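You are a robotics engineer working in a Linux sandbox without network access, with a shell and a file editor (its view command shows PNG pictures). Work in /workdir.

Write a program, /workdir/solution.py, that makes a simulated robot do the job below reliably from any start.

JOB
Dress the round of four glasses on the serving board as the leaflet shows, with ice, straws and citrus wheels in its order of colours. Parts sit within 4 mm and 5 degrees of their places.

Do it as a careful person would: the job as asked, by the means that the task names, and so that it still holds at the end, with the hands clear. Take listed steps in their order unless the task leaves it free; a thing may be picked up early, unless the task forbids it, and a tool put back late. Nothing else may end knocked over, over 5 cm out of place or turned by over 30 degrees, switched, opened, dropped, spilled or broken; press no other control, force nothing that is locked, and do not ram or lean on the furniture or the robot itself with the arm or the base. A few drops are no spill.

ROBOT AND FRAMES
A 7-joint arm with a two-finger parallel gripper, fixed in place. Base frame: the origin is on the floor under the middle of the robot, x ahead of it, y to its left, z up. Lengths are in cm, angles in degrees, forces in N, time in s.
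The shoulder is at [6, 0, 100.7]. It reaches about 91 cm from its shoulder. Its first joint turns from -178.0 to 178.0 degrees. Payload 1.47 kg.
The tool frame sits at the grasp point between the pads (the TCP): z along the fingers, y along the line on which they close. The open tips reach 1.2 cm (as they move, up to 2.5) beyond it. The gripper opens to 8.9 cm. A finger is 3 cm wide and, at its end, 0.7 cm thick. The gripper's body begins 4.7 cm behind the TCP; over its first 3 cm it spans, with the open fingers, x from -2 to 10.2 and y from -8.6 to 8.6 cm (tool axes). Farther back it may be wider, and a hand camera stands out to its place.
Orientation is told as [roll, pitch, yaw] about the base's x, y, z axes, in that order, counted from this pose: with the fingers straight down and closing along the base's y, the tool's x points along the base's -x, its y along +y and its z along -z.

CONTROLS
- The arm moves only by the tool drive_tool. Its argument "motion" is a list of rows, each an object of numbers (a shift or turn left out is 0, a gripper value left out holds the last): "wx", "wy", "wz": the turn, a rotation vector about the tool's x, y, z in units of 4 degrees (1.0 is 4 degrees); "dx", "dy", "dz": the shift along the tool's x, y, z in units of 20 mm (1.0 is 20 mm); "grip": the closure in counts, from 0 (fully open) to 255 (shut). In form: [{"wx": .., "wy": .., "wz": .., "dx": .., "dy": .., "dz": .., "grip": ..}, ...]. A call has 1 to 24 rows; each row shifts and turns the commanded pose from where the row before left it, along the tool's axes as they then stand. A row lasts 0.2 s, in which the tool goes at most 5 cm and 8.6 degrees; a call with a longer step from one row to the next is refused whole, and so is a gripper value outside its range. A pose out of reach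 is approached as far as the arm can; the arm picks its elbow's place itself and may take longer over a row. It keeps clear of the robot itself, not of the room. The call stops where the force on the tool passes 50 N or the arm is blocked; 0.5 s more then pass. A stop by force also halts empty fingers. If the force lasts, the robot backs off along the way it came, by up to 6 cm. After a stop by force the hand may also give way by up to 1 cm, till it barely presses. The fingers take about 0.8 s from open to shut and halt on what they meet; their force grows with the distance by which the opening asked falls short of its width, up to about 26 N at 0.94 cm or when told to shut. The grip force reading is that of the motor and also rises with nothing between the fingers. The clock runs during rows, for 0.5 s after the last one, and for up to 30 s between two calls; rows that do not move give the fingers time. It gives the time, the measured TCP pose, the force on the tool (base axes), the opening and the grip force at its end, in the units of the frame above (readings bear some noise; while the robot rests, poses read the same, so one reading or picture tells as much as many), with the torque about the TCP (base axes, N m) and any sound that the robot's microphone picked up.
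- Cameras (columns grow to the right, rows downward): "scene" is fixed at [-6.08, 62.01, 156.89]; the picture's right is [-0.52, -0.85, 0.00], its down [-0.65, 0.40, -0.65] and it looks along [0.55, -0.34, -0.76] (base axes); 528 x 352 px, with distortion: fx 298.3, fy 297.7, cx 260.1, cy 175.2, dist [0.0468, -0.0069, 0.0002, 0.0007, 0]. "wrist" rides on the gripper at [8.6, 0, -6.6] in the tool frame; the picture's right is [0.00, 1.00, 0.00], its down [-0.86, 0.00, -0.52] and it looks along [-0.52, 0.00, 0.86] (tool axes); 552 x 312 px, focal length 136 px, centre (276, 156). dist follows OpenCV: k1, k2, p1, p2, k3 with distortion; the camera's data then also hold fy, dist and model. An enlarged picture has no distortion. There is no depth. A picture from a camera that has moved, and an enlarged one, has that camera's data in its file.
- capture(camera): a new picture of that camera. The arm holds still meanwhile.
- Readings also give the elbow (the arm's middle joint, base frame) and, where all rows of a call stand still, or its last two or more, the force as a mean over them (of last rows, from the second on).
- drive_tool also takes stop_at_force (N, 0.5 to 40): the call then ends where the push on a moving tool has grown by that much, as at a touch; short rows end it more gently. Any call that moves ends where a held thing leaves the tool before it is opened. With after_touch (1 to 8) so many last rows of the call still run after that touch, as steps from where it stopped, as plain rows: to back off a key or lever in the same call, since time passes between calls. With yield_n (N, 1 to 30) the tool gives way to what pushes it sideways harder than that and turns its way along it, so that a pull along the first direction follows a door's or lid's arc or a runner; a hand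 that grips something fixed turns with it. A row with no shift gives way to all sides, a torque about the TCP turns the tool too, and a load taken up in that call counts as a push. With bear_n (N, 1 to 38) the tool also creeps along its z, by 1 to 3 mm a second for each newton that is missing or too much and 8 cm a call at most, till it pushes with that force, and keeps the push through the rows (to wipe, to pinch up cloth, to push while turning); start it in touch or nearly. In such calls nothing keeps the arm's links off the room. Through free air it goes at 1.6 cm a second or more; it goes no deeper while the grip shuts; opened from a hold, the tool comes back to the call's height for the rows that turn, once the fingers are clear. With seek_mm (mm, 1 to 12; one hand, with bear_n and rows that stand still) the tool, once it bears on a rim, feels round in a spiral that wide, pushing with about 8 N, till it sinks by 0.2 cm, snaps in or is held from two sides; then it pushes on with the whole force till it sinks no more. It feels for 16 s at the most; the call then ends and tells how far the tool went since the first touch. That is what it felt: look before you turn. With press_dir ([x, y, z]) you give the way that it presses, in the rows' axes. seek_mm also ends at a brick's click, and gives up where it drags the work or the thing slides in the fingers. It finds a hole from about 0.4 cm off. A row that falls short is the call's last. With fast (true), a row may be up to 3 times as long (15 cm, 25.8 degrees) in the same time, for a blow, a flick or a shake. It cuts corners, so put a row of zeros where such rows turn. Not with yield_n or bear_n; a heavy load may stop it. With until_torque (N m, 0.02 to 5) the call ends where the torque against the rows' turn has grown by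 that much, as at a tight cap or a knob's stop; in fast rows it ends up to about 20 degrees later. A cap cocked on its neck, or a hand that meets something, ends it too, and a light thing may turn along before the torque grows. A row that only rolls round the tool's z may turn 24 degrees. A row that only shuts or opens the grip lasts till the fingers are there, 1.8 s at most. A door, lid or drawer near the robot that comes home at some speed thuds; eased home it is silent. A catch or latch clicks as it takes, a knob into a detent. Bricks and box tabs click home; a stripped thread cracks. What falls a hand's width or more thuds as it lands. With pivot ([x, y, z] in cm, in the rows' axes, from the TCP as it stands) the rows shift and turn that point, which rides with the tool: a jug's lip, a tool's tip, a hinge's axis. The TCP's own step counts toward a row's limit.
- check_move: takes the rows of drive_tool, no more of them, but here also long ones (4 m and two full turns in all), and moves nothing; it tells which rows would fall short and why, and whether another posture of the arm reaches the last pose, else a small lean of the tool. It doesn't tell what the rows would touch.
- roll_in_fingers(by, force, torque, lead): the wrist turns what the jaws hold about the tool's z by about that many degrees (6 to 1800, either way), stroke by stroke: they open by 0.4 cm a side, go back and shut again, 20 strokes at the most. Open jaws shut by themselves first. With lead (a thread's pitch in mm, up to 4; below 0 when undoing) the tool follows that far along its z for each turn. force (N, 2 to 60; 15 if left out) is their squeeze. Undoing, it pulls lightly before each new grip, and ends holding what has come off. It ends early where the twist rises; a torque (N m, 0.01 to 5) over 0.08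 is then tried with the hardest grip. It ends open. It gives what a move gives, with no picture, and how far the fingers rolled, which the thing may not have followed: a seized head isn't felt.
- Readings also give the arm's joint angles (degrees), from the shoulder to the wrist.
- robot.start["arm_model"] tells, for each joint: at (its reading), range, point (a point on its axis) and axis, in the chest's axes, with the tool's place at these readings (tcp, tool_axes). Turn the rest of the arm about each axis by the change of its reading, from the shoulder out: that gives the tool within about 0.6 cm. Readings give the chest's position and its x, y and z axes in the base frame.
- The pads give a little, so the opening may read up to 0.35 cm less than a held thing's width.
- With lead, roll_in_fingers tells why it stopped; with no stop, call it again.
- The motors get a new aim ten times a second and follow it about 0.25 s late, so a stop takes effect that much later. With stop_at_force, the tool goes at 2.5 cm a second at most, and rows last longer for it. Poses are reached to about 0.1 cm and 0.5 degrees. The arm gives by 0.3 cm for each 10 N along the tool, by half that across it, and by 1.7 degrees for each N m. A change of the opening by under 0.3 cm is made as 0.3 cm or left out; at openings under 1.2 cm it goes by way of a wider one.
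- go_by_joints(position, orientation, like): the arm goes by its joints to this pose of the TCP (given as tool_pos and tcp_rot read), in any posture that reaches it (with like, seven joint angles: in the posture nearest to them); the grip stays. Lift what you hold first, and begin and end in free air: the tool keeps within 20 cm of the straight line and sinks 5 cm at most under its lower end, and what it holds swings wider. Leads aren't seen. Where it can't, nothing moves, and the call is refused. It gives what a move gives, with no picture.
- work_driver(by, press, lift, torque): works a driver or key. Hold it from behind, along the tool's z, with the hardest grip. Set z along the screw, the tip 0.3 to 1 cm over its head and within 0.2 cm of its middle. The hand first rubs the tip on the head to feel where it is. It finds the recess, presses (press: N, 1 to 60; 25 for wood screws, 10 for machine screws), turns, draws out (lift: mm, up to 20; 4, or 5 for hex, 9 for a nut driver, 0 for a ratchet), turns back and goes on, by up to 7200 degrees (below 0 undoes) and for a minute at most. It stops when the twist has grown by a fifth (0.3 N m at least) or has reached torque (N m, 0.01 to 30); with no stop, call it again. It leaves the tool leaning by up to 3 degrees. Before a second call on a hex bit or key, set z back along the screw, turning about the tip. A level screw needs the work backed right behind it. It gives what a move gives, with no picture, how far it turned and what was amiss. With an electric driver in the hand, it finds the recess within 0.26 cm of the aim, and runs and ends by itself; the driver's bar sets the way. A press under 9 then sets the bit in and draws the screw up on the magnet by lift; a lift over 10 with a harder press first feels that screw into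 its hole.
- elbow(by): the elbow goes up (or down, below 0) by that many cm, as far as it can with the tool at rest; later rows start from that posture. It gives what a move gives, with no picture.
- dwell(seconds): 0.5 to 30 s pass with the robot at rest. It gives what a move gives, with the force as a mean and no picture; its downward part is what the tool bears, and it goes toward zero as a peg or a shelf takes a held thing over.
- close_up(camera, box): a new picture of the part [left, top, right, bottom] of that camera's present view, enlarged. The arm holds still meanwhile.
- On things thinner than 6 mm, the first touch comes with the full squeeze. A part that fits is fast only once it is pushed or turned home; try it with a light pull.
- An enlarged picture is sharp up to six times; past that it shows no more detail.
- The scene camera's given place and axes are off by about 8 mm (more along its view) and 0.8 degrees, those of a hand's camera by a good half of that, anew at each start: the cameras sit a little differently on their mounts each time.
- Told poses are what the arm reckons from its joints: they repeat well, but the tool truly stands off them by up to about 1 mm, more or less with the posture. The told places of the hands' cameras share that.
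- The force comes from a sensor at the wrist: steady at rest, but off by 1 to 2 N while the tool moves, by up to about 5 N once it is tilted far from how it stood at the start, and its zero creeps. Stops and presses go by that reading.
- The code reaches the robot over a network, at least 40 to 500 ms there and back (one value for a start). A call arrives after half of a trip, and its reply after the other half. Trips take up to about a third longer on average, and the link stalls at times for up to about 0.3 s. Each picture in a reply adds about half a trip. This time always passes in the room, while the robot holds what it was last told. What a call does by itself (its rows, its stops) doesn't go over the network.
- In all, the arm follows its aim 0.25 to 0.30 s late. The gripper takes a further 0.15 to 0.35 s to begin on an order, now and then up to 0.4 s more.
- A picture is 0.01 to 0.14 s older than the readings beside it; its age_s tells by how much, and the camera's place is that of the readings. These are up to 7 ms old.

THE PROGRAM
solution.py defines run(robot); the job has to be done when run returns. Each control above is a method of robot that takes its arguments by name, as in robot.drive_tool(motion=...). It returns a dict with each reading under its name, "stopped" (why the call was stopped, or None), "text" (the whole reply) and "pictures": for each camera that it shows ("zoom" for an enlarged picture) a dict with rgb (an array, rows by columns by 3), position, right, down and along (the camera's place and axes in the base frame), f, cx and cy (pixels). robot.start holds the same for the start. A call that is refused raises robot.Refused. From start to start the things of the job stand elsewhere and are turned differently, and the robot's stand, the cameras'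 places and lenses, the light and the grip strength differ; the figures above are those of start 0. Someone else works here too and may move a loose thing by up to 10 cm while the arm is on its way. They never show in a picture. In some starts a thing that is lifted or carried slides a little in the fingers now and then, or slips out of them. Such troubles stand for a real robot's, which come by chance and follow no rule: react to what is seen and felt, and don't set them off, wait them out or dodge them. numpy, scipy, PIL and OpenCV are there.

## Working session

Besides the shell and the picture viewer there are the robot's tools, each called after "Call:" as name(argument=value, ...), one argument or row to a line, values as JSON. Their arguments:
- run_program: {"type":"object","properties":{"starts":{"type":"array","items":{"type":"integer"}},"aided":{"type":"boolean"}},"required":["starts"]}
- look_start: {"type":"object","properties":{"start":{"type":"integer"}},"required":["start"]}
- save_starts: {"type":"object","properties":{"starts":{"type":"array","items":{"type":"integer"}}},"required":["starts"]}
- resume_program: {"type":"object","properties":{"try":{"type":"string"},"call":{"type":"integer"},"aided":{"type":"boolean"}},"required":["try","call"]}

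Start 0 reads:
clock: 0.0
tool_pos: [43.22, -11.92, 104.07]
tcp_rot: [-0.1, 0.0, -0.1]
contact_force: [0.0, 0.0, 0.0]
ft_torque: [0.0, 0.0, 0.0]
grip_width: 8.88
grasp_force: 0.2
joint angles: [-35.4, -17.8, 15.3, 122.3, 4.7, 75.0, 158.0]
elbow: [3.4, 3.5, 130.1]
chest position: [0.0, 0.01, 100.69]
chest axes: [[1.0, 0.0, 0.0], [0.0, 1.0, 0.0], [0.0, 0.0, 1.0]]
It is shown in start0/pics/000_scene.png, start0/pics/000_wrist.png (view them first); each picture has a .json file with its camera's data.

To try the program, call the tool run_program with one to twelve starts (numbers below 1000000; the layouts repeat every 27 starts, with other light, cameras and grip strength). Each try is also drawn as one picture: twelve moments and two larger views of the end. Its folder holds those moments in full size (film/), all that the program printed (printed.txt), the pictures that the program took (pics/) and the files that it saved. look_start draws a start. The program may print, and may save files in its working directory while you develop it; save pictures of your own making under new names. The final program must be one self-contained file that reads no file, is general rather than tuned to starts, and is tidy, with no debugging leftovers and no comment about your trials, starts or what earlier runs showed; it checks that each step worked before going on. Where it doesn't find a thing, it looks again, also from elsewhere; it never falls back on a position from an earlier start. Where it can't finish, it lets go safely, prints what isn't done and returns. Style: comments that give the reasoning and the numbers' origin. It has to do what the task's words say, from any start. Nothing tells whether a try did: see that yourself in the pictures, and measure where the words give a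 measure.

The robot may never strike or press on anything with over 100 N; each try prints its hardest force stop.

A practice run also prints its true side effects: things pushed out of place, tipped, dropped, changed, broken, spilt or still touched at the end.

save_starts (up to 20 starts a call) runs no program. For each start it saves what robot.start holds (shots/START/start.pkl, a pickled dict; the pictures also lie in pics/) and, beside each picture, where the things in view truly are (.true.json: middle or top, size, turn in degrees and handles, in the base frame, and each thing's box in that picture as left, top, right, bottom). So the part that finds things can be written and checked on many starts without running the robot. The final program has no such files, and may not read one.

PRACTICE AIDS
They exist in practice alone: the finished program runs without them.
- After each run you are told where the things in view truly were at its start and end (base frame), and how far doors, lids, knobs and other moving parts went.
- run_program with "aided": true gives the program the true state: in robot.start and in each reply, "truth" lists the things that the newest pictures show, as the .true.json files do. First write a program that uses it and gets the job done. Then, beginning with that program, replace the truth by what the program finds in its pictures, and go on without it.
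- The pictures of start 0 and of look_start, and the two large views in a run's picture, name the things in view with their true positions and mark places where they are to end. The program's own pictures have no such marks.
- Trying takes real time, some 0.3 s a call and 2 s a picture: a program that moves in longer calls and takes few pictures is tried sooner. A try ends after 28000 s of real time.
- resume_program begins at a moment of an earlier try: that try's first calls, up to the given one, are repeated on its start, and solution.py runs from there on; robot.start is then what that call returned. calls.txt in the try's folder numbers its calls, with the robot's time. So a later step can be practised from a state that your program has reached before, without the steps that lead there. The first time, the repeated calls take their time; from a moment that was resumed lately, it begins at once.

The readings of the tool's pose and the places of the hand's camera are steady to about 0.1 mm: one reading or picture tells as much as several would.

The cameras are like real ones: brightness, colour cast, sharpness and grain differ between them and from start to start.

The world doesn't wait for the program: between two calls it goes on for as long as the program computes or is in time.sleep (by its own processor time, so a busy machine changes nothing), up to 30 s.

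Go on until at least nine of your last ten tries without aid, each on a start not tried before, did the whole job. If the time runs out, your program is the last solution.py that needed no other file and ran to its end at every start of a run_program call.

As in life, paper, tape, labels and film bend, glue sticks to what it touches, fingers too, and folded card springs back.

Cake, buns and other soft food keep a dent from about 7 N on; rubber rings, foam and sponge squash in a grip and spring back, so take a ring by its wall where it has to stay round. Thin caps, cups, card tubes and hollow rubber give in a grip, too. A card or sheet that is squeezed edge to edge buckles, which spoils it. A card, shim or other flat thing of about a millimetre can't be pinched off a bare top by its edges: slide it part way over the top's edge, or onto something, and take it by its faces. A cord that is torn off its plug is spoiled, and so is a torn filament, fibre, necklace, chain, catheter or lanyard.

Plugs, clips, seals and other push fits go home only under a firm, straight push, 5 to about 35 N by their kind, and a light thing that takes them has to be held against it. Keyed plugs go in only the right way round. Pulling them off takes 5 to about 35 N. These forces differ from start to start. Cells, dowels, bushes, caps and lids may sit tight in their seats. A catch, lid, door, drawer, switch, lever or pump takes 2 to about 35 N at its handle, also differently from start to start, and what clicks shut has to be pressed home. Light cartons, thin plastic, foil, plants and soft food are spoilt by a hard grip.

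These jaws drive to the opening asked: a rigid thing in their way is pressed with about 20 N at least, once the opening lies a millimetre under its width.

```bash
cd /workdir; ls -laR . | head -50; cat start0/pics/*.json; nproc; free -g; python3 -c "import cv2, numpy, scipy; print(cv2.__version__, numpy.__version__, scipy.__version__)"
```

```text
.:
total 16
drwxr-xr-x  4 agent agent 4096 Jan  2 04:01 .
drwxr-xr-x 22 root  root  4096 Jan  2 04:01 ..
drwxr-xr-x  2 agent agent 4096 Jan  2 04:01 pics
drwxr-xr-x  3 agent agent 4096 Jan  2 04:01 start0

./pics:
total 8
drwxr-xr-x 2 agent agent 4096 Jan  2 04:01 .
drwxr-xr-x 4 agent agent 4096 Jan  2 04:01 ..

./start0:
total 12
drwxr-xr-x 3 agent agent 4096 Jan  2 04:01 .
drwxr-xr-x 4 agent agent 4096 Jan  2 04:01 ..
drwxr-xr-x 2 agent agent 4096 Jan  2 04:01 pics

./start0/pics:
total 592
drwxr-xr-x 2 agent agent   4096 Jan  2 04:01 .
drwxr-xr-x 3 agent agent   4096 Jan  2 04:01 ..
-rw-r--r-- 1 agent agent    273 Jan  1  1970 000_scene.json
-rw-r--r-- 1 agent agent 318902 Jan  1  1970 000_scene.png
-rw-r--r-- 1 agent agent    194 Jan  1  1970 000_wrist.json
-rw-r--r-- 1 agent agent 268554 Jan  1  1970 000_wrist.png
{"position": [-6.08, 62.01, 156.89], "right": [-0.522, -0.853, 0.0], "down": [-0.6477, 0.3964, -0.6506], "along": [0.5549, -0.3396, -0.7594], "f": 298.3, "cx": 260.1, "cy": 175.2, "fy": 297.7, "dist": [0.0468, -0.0069, 0.0002, 0.0007, 0], "model": "radial", "age_s": 0.094}{"position": [34.5, -11.94, 110.75], "right": [0.0013, 1.0, -0.0001], "down": [0.8555, -0.001, 0.5179], "along": [0.5179, -0.0008, -0.8555], "f": 135.7, "cx": 276.0, "cy": 156.0, "age_s": 0.108}2
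               total        used        free      shared  buff/cache   available
Mem:               3           0           3           0           0           3
Swap:              0           0           0
4.12.0 2.3.5 1.16.1
```

View /workdir/start0/pics/000_scene.png

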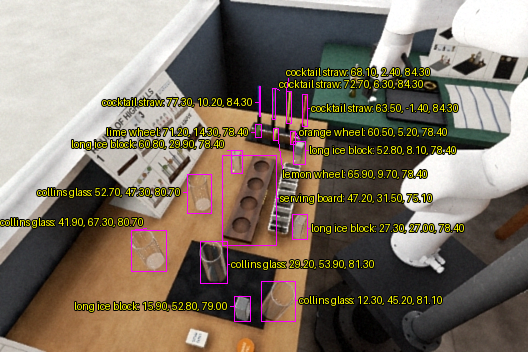

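View /workdir/start0/pics/000_wrist.png

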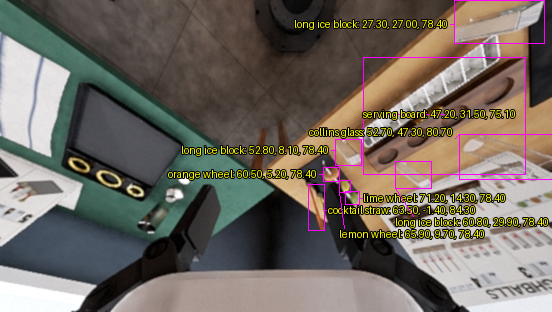

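Call:
save_starts(
  starts=[0,1,2,3,4,5,6,7,8,9,10,11,12,13,14,15,16,17,18,19],
)

```text
shots/0: start.pkl, pics/000_scene.true.json, pics/000_wrist.true.json
shots/1: start.pkl, pics/000_scene.true.json, pics/000_wrist.true.json
shots/2: start.pkl, pics/000_scene.true.json, pics/000_wrist.true.json
shots/3: start.pkl, pics/000_scene.true.json, pics/000_wrist.true.json
shots/4: start.pkl, pics/000_scene.true.json, pics/000_wrist.true.json
shots/5: start.pkl, pics/000_scene.true.json, pics/000_wrist.true.json
shots/6: start.pkl, pics/000_scene.true.json, pics/000_wrist.true.json
shots/7: start.pkl, pics/000_scene.true.json, pics/000_wrist.true.json
shots/8: start.pkl, pics/000_scene.true.json, pics/000_wrist.true.json
shots/9: start.pkl, pics/000_scene.true.json, pics/000_wrist.true.json
shots/10: start.pkl, pics/000_scene.true.json, pics/000_wrist.true.json
shots/11: start.pkl, pics/000_scene.true.json, pics/000_wrist.true.json
shots/12: start.pkl, pics/000_scene.true.json, pics/000_wrist.true.json
shots/13: start.pkl, pics/000_scene.true.json, pics/000_wrist.true.json
shots/14: start.pkl, pics/000_scene.true.json, pics/000_wrist.true.json
shots/15: start.pkl, pics/000_scene.true.json, pics/000_wrist.true.json
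shots/16: start.pkl, pics/000_scene.true.json, pics/000_wrist.true.json
shots/17: start.pkl, pics/000_scene.true.json, pics/000_wrist.true.json
shots/18: start.pkl, pics/000_scene.true.json, pics/000_wrist.true.json
shots/19: start.pkl, pics/000_scene.true.json, pics/000_wrist.true.json
```

Call:
look_start(
  start=1,
)

```text
clock: 0.0
tool_pos: [37.21, -14.77, 109.45]
tcp_rot: [0.0, -0.1, 0.0]
contact_force: [0.0, 0.0, 0.0]
ft_torque: [0.0, 0.0, 0.0]
grip_width: 8.88
grasp_force: 0.2
joint angles: [-95.7, -44.6, 45.2, 118.4, 30.1, 95.5, 123.1]
elbow: [11.52, 17.5, 124.2]
chest position: [-0.0, -0.0, 100.72]
chest axes: [[1.0, 0.0004, 0.0], [-0.0004, 1.0, 0.0], [0.0, 0.0, 1.0]]
pictures: runs/002_start1/pics/000_scene.png, runs/002_start1/pics/000_wrist.png
```

```bash
cd /workdir; ls -R shots/0; cat shots/0/pics/000_scene.true.json; echo; cat shots/0/pics/000_wrist.true.json; python3 -c "
import pickle
d=pickle.load(open('shots/0/start.pkl','rb'))
for k,v in d.items():
    if k=='pictures':
        for c,p in v.items(): print(c,{a:(b.shape if a=='rgb' else b) for a,b in p.items()})
    else: print(k,v)
"
```

```text
shots/0:
pics
start.pkl

shots/0/pics:
000_scene.json
000_scene.png
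000_scene.true.json
000_wrist.json
000_wrist.png
000_wrist.true.json
{"time_s": 0.0, "things": [{"name": "serving board", "centre": [47.2, 31.5, 75.1], "size": [35.0, 9.1, 2.2], "yaw": -46.0, "tilt": 0, "foot_top_z": [74.0, 76.2], "box": [222, 155, 276, 245]}, {"name": "collins glass", "centre": [12.3, 45.2, 81.1], "size": [5.5, 5.5, 13.5], "yaw": -6.0, "tilt": 10, "foot_top_z": [73.8, 88.4], "box": [261, 281, 295, 321]}, {"name": "long ice block", "centre": [15.9, 52.8, 79.0], "size": [2.8, 2.8, 8.8], "yaw": 130.0, "tilt": 0, "foot_top_z": [74.6, 83.4], "box": [234, 296, 250, 321]}, {"name": "cocktail straw", "centre": [72.7, 6.3, 84.3], "size": [0.7, 0.7, 19.0], "yaw": 130.0, "tilt": 0, "foot_top_z": [74.8, 93.8], "box": [272, 88, 275, 119]}, {"name": "lime wheel", "centre": [71.2, 14.3, 78.4], "size": [4.8, 0.7, 4.7], "yaw": -50.0, "tilt": 0, "foot_top_z": [76.1, 80.8], "box": [255, 124, 261, 137]}, {"name": "collins glass", "centre": [41.9, 67.3, 80.7], "size": [5.5, 5.5, 13.5], "yaw": -169.0, "tilt": 0, "foot_top_z": [74.0, 87.5], "box": [131, 230, 166, 271]}, {"name": "long ice block", "centre": [52.8, 8.1, 78.4], "size": [2.8, 2.8, 8.8], "yaw": -148.0, "tilt": 0, "foot_top_z": [74.0, 82.8], "box": [293, 141, 305, 164]}, {"name": "cocktail straw", "centre": [63.5, -1.4, 84.3], "size": [0.7, 0.7, 19.0], "yaw": 130.0, "tilt": 0, "foot_top_z": [74.8, 93.8], "box": [302, 94, 307, 126]}, {"name": "orange wheel", "centre": [60.5, 5.2, 78.4], "size": [4.8, 0.7, 4.7], "yaw": -50.0, "tilt": 0, "foot_top_z": [76.1, 80.8], "box": [290, 131, 295, 144]}, {"name": "collins glass", "centre": [52.7, 47.3, 80.7], "size": [5.5, 5.5, 13.5], "yaw": 20.0, "tilt": 0, "foot_top_z": [74.0, 87.5], "box": [187, 174, 211, 213]}, {"name": "long ice block", "centre": [27.3, 27.0, 78.4], "size":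 [2.8, 2.8, 8.8], "yaw": -151.0, "tilt": 0, "foot_top_z": [74.0, 82.8], "box": [292, 214, 307, 239]}, {"name": "cocktail straw", "centre": [77.3, 10.2, 84.3], "size": [0.7, 0.7, 19.0], "yaw": 130.0, "tilt": 0, "foot_top_z": [74.8, 93.8], "box": [259, 86, 260, 116]}, {"name": "collins glass", "centre": [29.2, 53.9, 81.3], "size": [5.5, 5.5, 13.5], "yaw": 107.0, "tilt": 0, "foot_top_z": [74.6, 88.1], "box": [200, 241, 227, 283]}, {"name": "long ice block", "centre": [60.8, 29.9, 78.4], "size": [2.8, 2.8, 8.8], "yaw": 140.0, "tilt": 0, "foot_top_z": [74.0, 82.8], "box": [231, 150, 242, 173]}, {"name": "cocktail straw", "centre": [68.1, 2.4, 84.3], "size": [0.7, 0.7, 19.0], "yaw": 130.0, "tilt": 0, "foot_top_z": [74.8, 93.8], "box": [286, 91, 291, 123]}, {"name": "lemon wheel", "centre": [65.9, 9.7, 78.4], "size": [4.8, 0.7, 4.7], "yaw": -50.0, "tilt": 0, "foot_top_z": [76.1, 80.8], "box": [273, 128, 278, 140]}]}
{"time_s": 0.0, "things": [{"name": "serving board", "centre": [47.2, 31.5, 75.1], "size": [35.0, 9.1, 2.2], "yaw": -46.0, "tilt": 0, "foot_top_z": [74.0, 76.2], "box": [363, 57, 525, 174]}, {"name": "collins glass", "centre": [12.3, 45.2, 81.1], "size": [5.5, 5.5, 13.5], "yaw": -6.0, "tilt": 10, "foot_top_z": [73.8, 88.4]}, {"name": "long ice block", "centre": [15.9, 52.8, 79.0], "size": [2.8, 2.8, 8.8], "yaw": 130.0, "tilt": 0, "foot_top_z": [74.6, 83.4]}, {"name": "cocktail straw", "centre": [72.7, 6.3, 84.3], "size": [0.7, 0.7, 19.0], "yaw": 130.0, "tilt": 0, "foot_top_z": [74.8, 93.8]}, {"name": "lime wheel", "centre": [71.2, 14.3, 78.4], "size": [4.8, 0.7, 4.7], "yaw": -50.0, "tilt": 0, "foot_top_z": [76.1, 80.8], "box": [345, 191, 359, 204]}, {"name": "collins glass", "centre": [41.9, 67.3, 80.7], "size": [5.5, 5.5, 13.5], "yaw": -169.0, "tilt": 0, "foot_top_z":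 [74.0, 87.5]}, {"name": "long ice block", "centre": [52.8, 8.1, 78.4], "size": [2.8, 2.8, 8.8], "yaw": -148.0, "tilt": 0, "foot_top_z": [74.0, 82.8], "box": [335, 139, 361, 165]}, {"name": "cocktail straw", "centre": [63.5, -1.4, 84.3], "size": [0.7, 0.7, 19.0], "yaw": 130.0, "tilt": 0, "foot_top_z": [74.8, 93.8], "box": [308, 184, 324, 230]}, {"name": "orange wheel", "centre": [60.5, 5.2, 78.4], "size": [4.8, 0.7, 4.7], "yaw": -50.0, "tilt": 0, "foot_top_z": [76.1, 80.8], "box": [323, 167, 339, 181]}, {"name": "collins glass", "centre": [52.7, 47.3, 80.7], "size": [5.5, 5.5, 13.5], "yaw": 20.0, "tilt": 0, "foot_top_z": [74.0, 87.5], "box": [459, 134, 552, 179]}, {"name": "long ice block", "centre": [27.3, 27.0, 78.4], "size": [2.8, 2.8, 8.8], "yaw": -151.0, "tilt": 0, "foot_top_z": [74.0, 82.8], "box": [454, 0, 544, 43]}, {"name": "cocktail straw", "centre": [77.3, 10.2, 84.3], "size": [0.7, 0.7, 19.0], "yaw": 130.0, "tilt": 0, "foot_top_z": [74.8, 93.8]}, {"name": "collins glass", "centre": [29.2, 53.9, 81.3], "size": [5.5, 5.5, 13.5], "yaw": 107.0, "tilt": 0, "foot_top_z": [74.6, 88.1]}, {"name": "long ice block", "centre": [60.8, 29.9, 78.4], "size": [2.8, 2.8, 8.8], "yaw": 140.0, "tilt": 0, "foot_top_z": [74.0, 82.8], "box": [395, 161, 431, 188]}, {"name": "cocktail straw", "centre": [68.1, 2.4, 84.3], "size": [0.7, 0.7, 19.0], "yaw": 130.0, "tilt": 0, "foot_top_z": [74.8, 93.8]}, {"name": "lemon wheel", "centre": [65.9, 9.7, 78.4], "size": [4.8, 0.7, 4.7], "yaw": -50.0, "tilt": 0, "foot_top_z": [76.1, 80.8], "box": [339, 180, 350, 192]}]}stopped None
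text clock: 0.0
tool_pos: [43.22, -11.92, 104.07]
tcp_rot: [-0.1, 0.0, -0.1]
contact_force: [0.0, 0.0, 0.0]
ft_torque: [0.0, 0.0, 0.0]
grip_width: 8.88
grasp_force: 0.2
joint angles: [-35.4, -17.8, 15.3, 122.3, 4.7, 75.0, 158.0]
elbow: [3.4, 3.5, 130.1]
chest position: [0.0, 0.01, 100.69]
chest axes: [[1.0, 0.0, 0.0], [0.0, 1.0, 0.0], [0.0, 0.0, 1.0]]
clock 0.0
tool_pos [43.22, -11.92, 104.07]
tcp_rot [-0.1, 0.0, -0.1]
contact_force [0.0, 0.0, 0.0]
ft_torque [0.0, 0.0, 0.0]
grip_width 8.88
grasp_force 0.2
joint angles [-35.4, -17.8, 15.3, 122.3, 4.7, 75.0, 158.0]
elbow [3.4, 3.5, 130.1]
chest position [0.0, 0.01, 100.69]
chest axes [[1.0, 0.0, 0.0], [0.0, 1.0, 0.0], [0.0, 0.0, 1.0]]
scene {'position': array([ -6.08,  62.01, 156.89]), 'right': array([-0.522, -0.853,  0.   ]), 'down': array([-0.6477,  0.3964, -0.6506]), 'along': array([ 0.5549, -0.3396, -0.7594]), 'f': 298.3, 'cx': 260.1, 'cy': 175.2, 'fy': 297.7, 'dist': array([ 0.0468, -0.0069,  0.0002,  0.0007,  0.    ]), 'model': 'radial', 'age_s': 0.094, 'rgb': (352, 528, 3)}
wrist {'position': array([ 34.5 , -11.94, 110.75]), 'right': array([ 1.3e-03,  1.0e+00, -1.0e-04]), 'down': array([ 0.8555, -0.001 ,  0.5179]), 'along': array([ 5.179e-01, -8.000e-04, -8.555e-01]), 'f': 135.7, 'cx': 276.0, 'cy': 156.0, 'age_s': 0.108, 'rgb': (312, 552, 3)}
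arm_model {'at': [-35.4, -17.84, 15.28, 122.29, 4.74, 74.97, 158.01], 'range': [[-175.0, 175.0], [-116.0, 118.0], [-175.0, 175.0], [-3.0, 181.0], [-175.0, 175.0], [-95.0, 178.0], [-175.0, 175.0]], 'point': [[6.0, 0.0, 0.0], [6.0, 0.0, 0.0], [-1.32, 5.2, 27.89], [3.42, 3.53, 29.44], [36.17, -9.05, 28.04], [36.17, -9.05, 28.04], [43.22, -11.91, 18.35]], 'axis': [[0.0, 0.0, 1.0], [0.5793, 0.8151, 0.0], [-0.2497, 0.1775, 0.9519], [0.3544, 0.9316, -0.0807], [0.8952, -0.363, -0.2587], [0.3755, 0.9268, -0.0009], [0.0003, -0.001, -1.0]], 'slides': [False, False, False, False, False, False, False], 'tcp': [43.22, -11.93, 3.37], 'tool_axes': [[-1.0, 0.0011, -0.0003], [0.0011, 1.0, -0.001], [0.0003, -0.001, -1.0]]}
```

View /workdir/runs/002_start1/pics/000_scene.png

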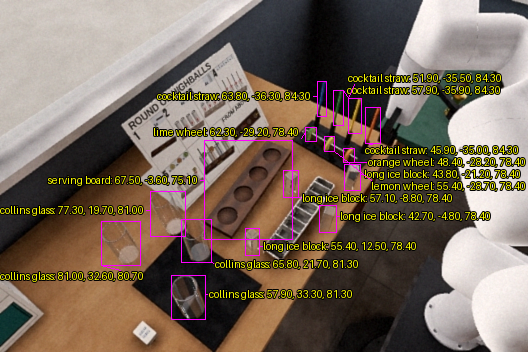

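```bash
cd /workdir; mkdir -p v; cat > mont.py <<'EOF'
import pickle,sys,cv2,numpy as np
ims=[]
ids=[int(a) for a in sys.argv[2:]]
for i in ids:
    d=pickle.load(open(f'shots/{i}/start.pkl','rb'))
    im=d['scene']['rgb'][:,:,::-1].copy()
    cv2.putText(im,str(i),(5,25),0,1,(0,0,255),2)
    ims.append(im)
while len(ims)%3: ims.append(ims[0]*0)
cv2.imwrite(sys.argv[1],np.vstack([np.hstack(ims[i:i+3]) for i in range(0,len(ims),3)]))
EOF
python3 mont.py v/m0.png 0 1 2 3 4 5 6 7 8; python3 mont.py v/m1.png 9 10 11 12 13 14 15 16 17
cat > solution.py <<'EOF'
import numpy as np
def run(robot):
    print(robot.start.keys())
    for box in ([70,60,210,230],[70,90,158,149],[110,70,198,129],[100,130,188,189],[120,160,208,219],[140,110,228,169],[230,75,330,160],[210,140,320,250],[120,200,300,340]):
        r=robot.close_up(camera='scene',box=box)
        print(r.keys(), r['text'])
        for c,p in r['pictures'].items(): print(c,{a:(b.shape if a=='rgb' else b) for a,b in p.items()})
EOF
```

```text
Traceback (most recent call last):
  File "/workdir/mont.py", line 6, in <module>
    im=d['scene']['rgb'][:,:,::-1].copy()
       ~^^^^^^^^^
KeyError: 'scene'
Traceback (most recent call last):
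  File "/workdir/mont.py", line 6, in <module>
    im=d['scene']['rgb'][:,:,::-1].copy()
       ~^^^^^^^^^
KeyError: 'scene'
```

Call:
run_program(
  starts=[0],
  aided=true,
)

```text
start 0: the program ran to its end; ended at 5 s after 9 calls; force stops 0; side effects: none; picture: runs/003_start0/film.png
truly, at the start (base frame, cm): serving board middle [47.2, 31.5, 75.1], turned -46.0 degrees; collins glass middle [12.3, 45.2, 81.1], turned -6.0 degrees; long ice block middle [15.9, 52.8, 79.0], turned 130.0 degrees; cocktail straw middle [72.7, 6.3, 84.3], turned 130.0 degrees; lime wheel middle [71.2, 14.3, 78.4], turned -50.0 degrees; collins glass middle [41.9, 67.3, 80.7], turned -169.0 degrees; long ice block middle [52.8, 8.1, 78.4], turned -148.0 degrees; cocktail straw middle [63.5, -1.4, 84.3], turned 130.0 degrees; orange wheel middle [60.5, 5.2, 78.4], turned -50.0 degrees; collins glass middle [52.7, 47.3, 80.7], turned 20.0 degrees; long ice block middle [27.3, 27.0, 78.4], turned -151.0 degrees; cocktail straw middle [77.3, 10.2, 84.3], turned 130.0 degrees; collins glass middle [29.2, 53.9, 81.3], turned 107.0 degrees; long ice block middle [60.8, 29.9, 78.4], turned 140.0 degrees; cocktail straw middle [68.1, 2.4, 84.3], turned 130.0 degrees; lemon wheel middle [65.9, 9.7, 78.4], turned -50.0 degrees
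truly, at the end (base frame, cm): serving board middle [47.2, 31.5, 75.1], turned -46.0 degrees; collins glass middle [12.3, 45.2, 81.1], turned -6.0 degrees; long ice block middle [15.9, 52.8, 79.0], turned 130.0 degrees; cocktail straw middle [72.7, 6.3, 84.3], turned 130.0 degrees; lime wheel middle [71.2, 14.3, 78.4], turned -50.0 degrees; collins glass middle [41.9, 67.3, 80.7], turned -169.0 degrees; long ice block middle [52.8, 8.1, 78.4], turned -148.0 degrees; cocktail straw middle [63.5, -1.4, 84.3], turned 130.0 degrees; orange wheel middle [60.5, 5.2, 78.4], turned -50.0 degrees; collins glass middle [52.7, 47.3, 80.7], turned 20.0 degrees; long ice block middle [27.3, 27.0, 78.4], turned -151.0 degrees; cocktail straw middle [77.3, 10.2, 84.3], turned 130.0 degrees; collins glass middle [29.2, 53.9, 81.3], turned 107.0 degrees; long ice block middle [60.8, 29.9, 78.4], turned 140.0 degrees; cocktail straw middle [68.1, 2.4, 84.3], turned 130.0 degrees; lemon wheel middle [65.9, 9.7, 78.4], turned -50.0 degrees
.8, 'cx': 895.7, 'cy': 629.5, 'age_s': 0.105, 'rgb': (354, 528, 3)}
dict_keys(['stopped', 'text', '6.01 times; it has an f, cx and cy of its own', 'truth', 'pictures']) 6.01 times; it has an f, cx and cy of its own
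zoom {'position': array([ -6.08,  62.01, 156.89]), 'right': array([-0.522, -0.853,  0.   ]), 'down': array([-0.6477,  0.3964, -0.6506]), 'along': array([ 0.5549, -0.3396, -0.7594]), 'f': 1791.3, 'cx': 955.0, 'cy': 271.1, 'age_s': 0.112, 'rgb': (354, 528, 3)}
dict_keys(['stopped', 'text', '6.00 times; it has an f, cx and cy of its own', 'truth', 'pictures']) 6.00 times; it has an f, cx and cy of its own
zoom {'position': array([ -6.08,  62.01, 156.89]), 'right': array([-0.522, -0.853,  0.   ]), 'down': array([-0.6477,  0.3964, -0.6506]), 'along': array([ 0.5549, -0.3396, -0.7594]), 'f': 1788.8, 'cx': 836.3, 'cy': 91.3, 'age_s': 0.09, 'rgb': (354, 528, 3)}
dict_keys(['stopped', 'text', '6.00 times; it has an f, cx and cy of its own', 'truth', 'pictures']) 6.00 times; it has an f, cx and cy of its own
zoom {'position': array([ -6.08,  62.01, 156.89]), 'right': array([-0.522, -0.853,  0.   ]), 'down': array([-0.6477,  0.3964, -0.6506]), 'along': array([ 0.5549, -0.3396, -0.7594]), 'f': 1788.8, 'cx': 717.6, 'cy': 390.9, 'age_s': 0.087, 'rgb': (354, 528, 3)}
dict_keys(['stopped', 'text', '4.18 times; it has an f, cx and cy of its own', 'truth', 'pictures']) 4.18 times; it has an f, cx and cy of its own
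zoom {'position': array([ -6.08,  62.01, 156.89]), 'right': array([-0.522, -0.853,  0.   ]), 'down': array([-0.6477,  0.3964, -0.6506]), 'along': array([ 0.5549, -0.3396, -0.7594]), 'f': 1246.5, 'cx': 181.2, 'cy': 417.4, 'age_s': 0.114, 'rgb': (354, 528, 3)}
dict_keys(['stopped', 'text', '3.22 times; it has an f, cx and cy of its own', 'truth', 'pictures']) 3.22 times; it has an f, cx and cy of its own
zoom {'position': array([ -6.08,  62.01, 156.89]), 'right': array([-0.522, -0.853,  0.   ]), 'down': array([-0.6477,  0.3964, -0.6506]), 'along': array([ 0.5549, -0.3396, -0.7594]), 'f': 960.6, 'cx': 248.2, 'cy': 113.5, 'age_s': 0.114, 'rgb': (354, 528, 3)}
dict_keys(['stopped', 'text', '2.56 times; it has an f, cx and cy of its own', 'truth', 'pictures']) 2.56 times; it has an f, cx and cy of its own
zoom {'position': array([ -6.08,  62.01, 156.89]), 'right': array([-0.522, -0.853,  0.   ]), 'down': array([-0.6477,  0.3964, -0.6506]), 'along': array([ 0.5549, -0.3396, -0.7594]), 'f': 764.3, 'cx': 390.8, 'cy': -63.0, 'age_s': 0.111, 'rgb': (354, 528, 3)}
```

View /workdir/v/m0.png

```text
The path /workdir/v/m0.png does not exist. Please provide a valid path.
```

View /workdir/v/m1.png

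```text
The path /workdir/v/m1.png does not exist. Please provide a valid path.
```

```bash
cd /workdir; sed -i "s/d\['scene'\]/d.get('pictures',d)['scene']/" mont.py; python3 -c "
import pickle
d=pickle.load(open('shots/0/start.pkl','rb')); print(d.keys())"; python3 mont.py v/m0.png 0 1 2 3 4 5 6 7 8; python3 mont.py v/m1.png 9 10 11 12 13 14 15 16 17; ls -R runs/003_start0; 
cat > tile.py <<'EOF'
import sys,cv2,numpy as np
out=sys.argv[1]; n=int(sys.argv[2]); s=float(sys.argv[3])
ims=[cv2.imread(f) for f in sys.argv[4:]]
h=max(i.shape[0] for i in ims); w=max(i.shape[1] for i in ims)
o=[]
for f,i in zip(sys.argv[4:],ims):
    c=np.zeros((h,w,3),np.uint8); c[:i.shape[0],:i.shape[1]]=i
    c=cv2.resize(c,None,fx=s,fy=s,interpolation=cv2.INTER_CUBIC if s>1 else cv2.INTER_AREA)
    cv2.putText(c,f.split('/')[-1][:-4],(3,12),0,0.45,(0,255,255),1); o.append(c)
while len(o)%n: o.append(o[0]*0)
cv2.imwrite(out,np.vstack([np.hstack(o[i:i+n]) for i in range(0,len(o),n)]))
EOF
python3 tile.py v/z.png 3 1 runs/003_start0/pics/*zoom*.png
```

```text
dict_keys(['stopped', 'text', 'clock', 'tool_pos', 'tcp_rot', 'contact_force', 'ft_torque', 'grip_width', 'grasp_force', 'joint angles', 'elbow', 'chest position', 'chest axes', 'pictures', 'arm_model'])
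runs/003_start0:
calls.txt
film
film.png
pics
printed.txt
solution.py

runs/003_start0/film:
00_0s.png
01_0s.png
02_0s.png
03_0s.png
04_0s.png
05_0s.png
06_5s.png
07_5s.png
08_5s.png
09_5s.png
10_5s.png
11_5s.png

runs/003_start0/pics:
000_scene.json
000_scene.png
000_wrist.json
000_wrist.png
001_zoom.json
001_zoom.png
002_zoom.json
002_zoom.png
003_zoom.json
003_zoom.png
004_zoom.json
004_zoom.png
005_zoom.json
005_zoom.png
006_zoom.json
006_zoom.png
007_zoom.json
007_zoom.png
008_zoom.json
008_zoom.png
009_zoom.json
009_zoom.png
```

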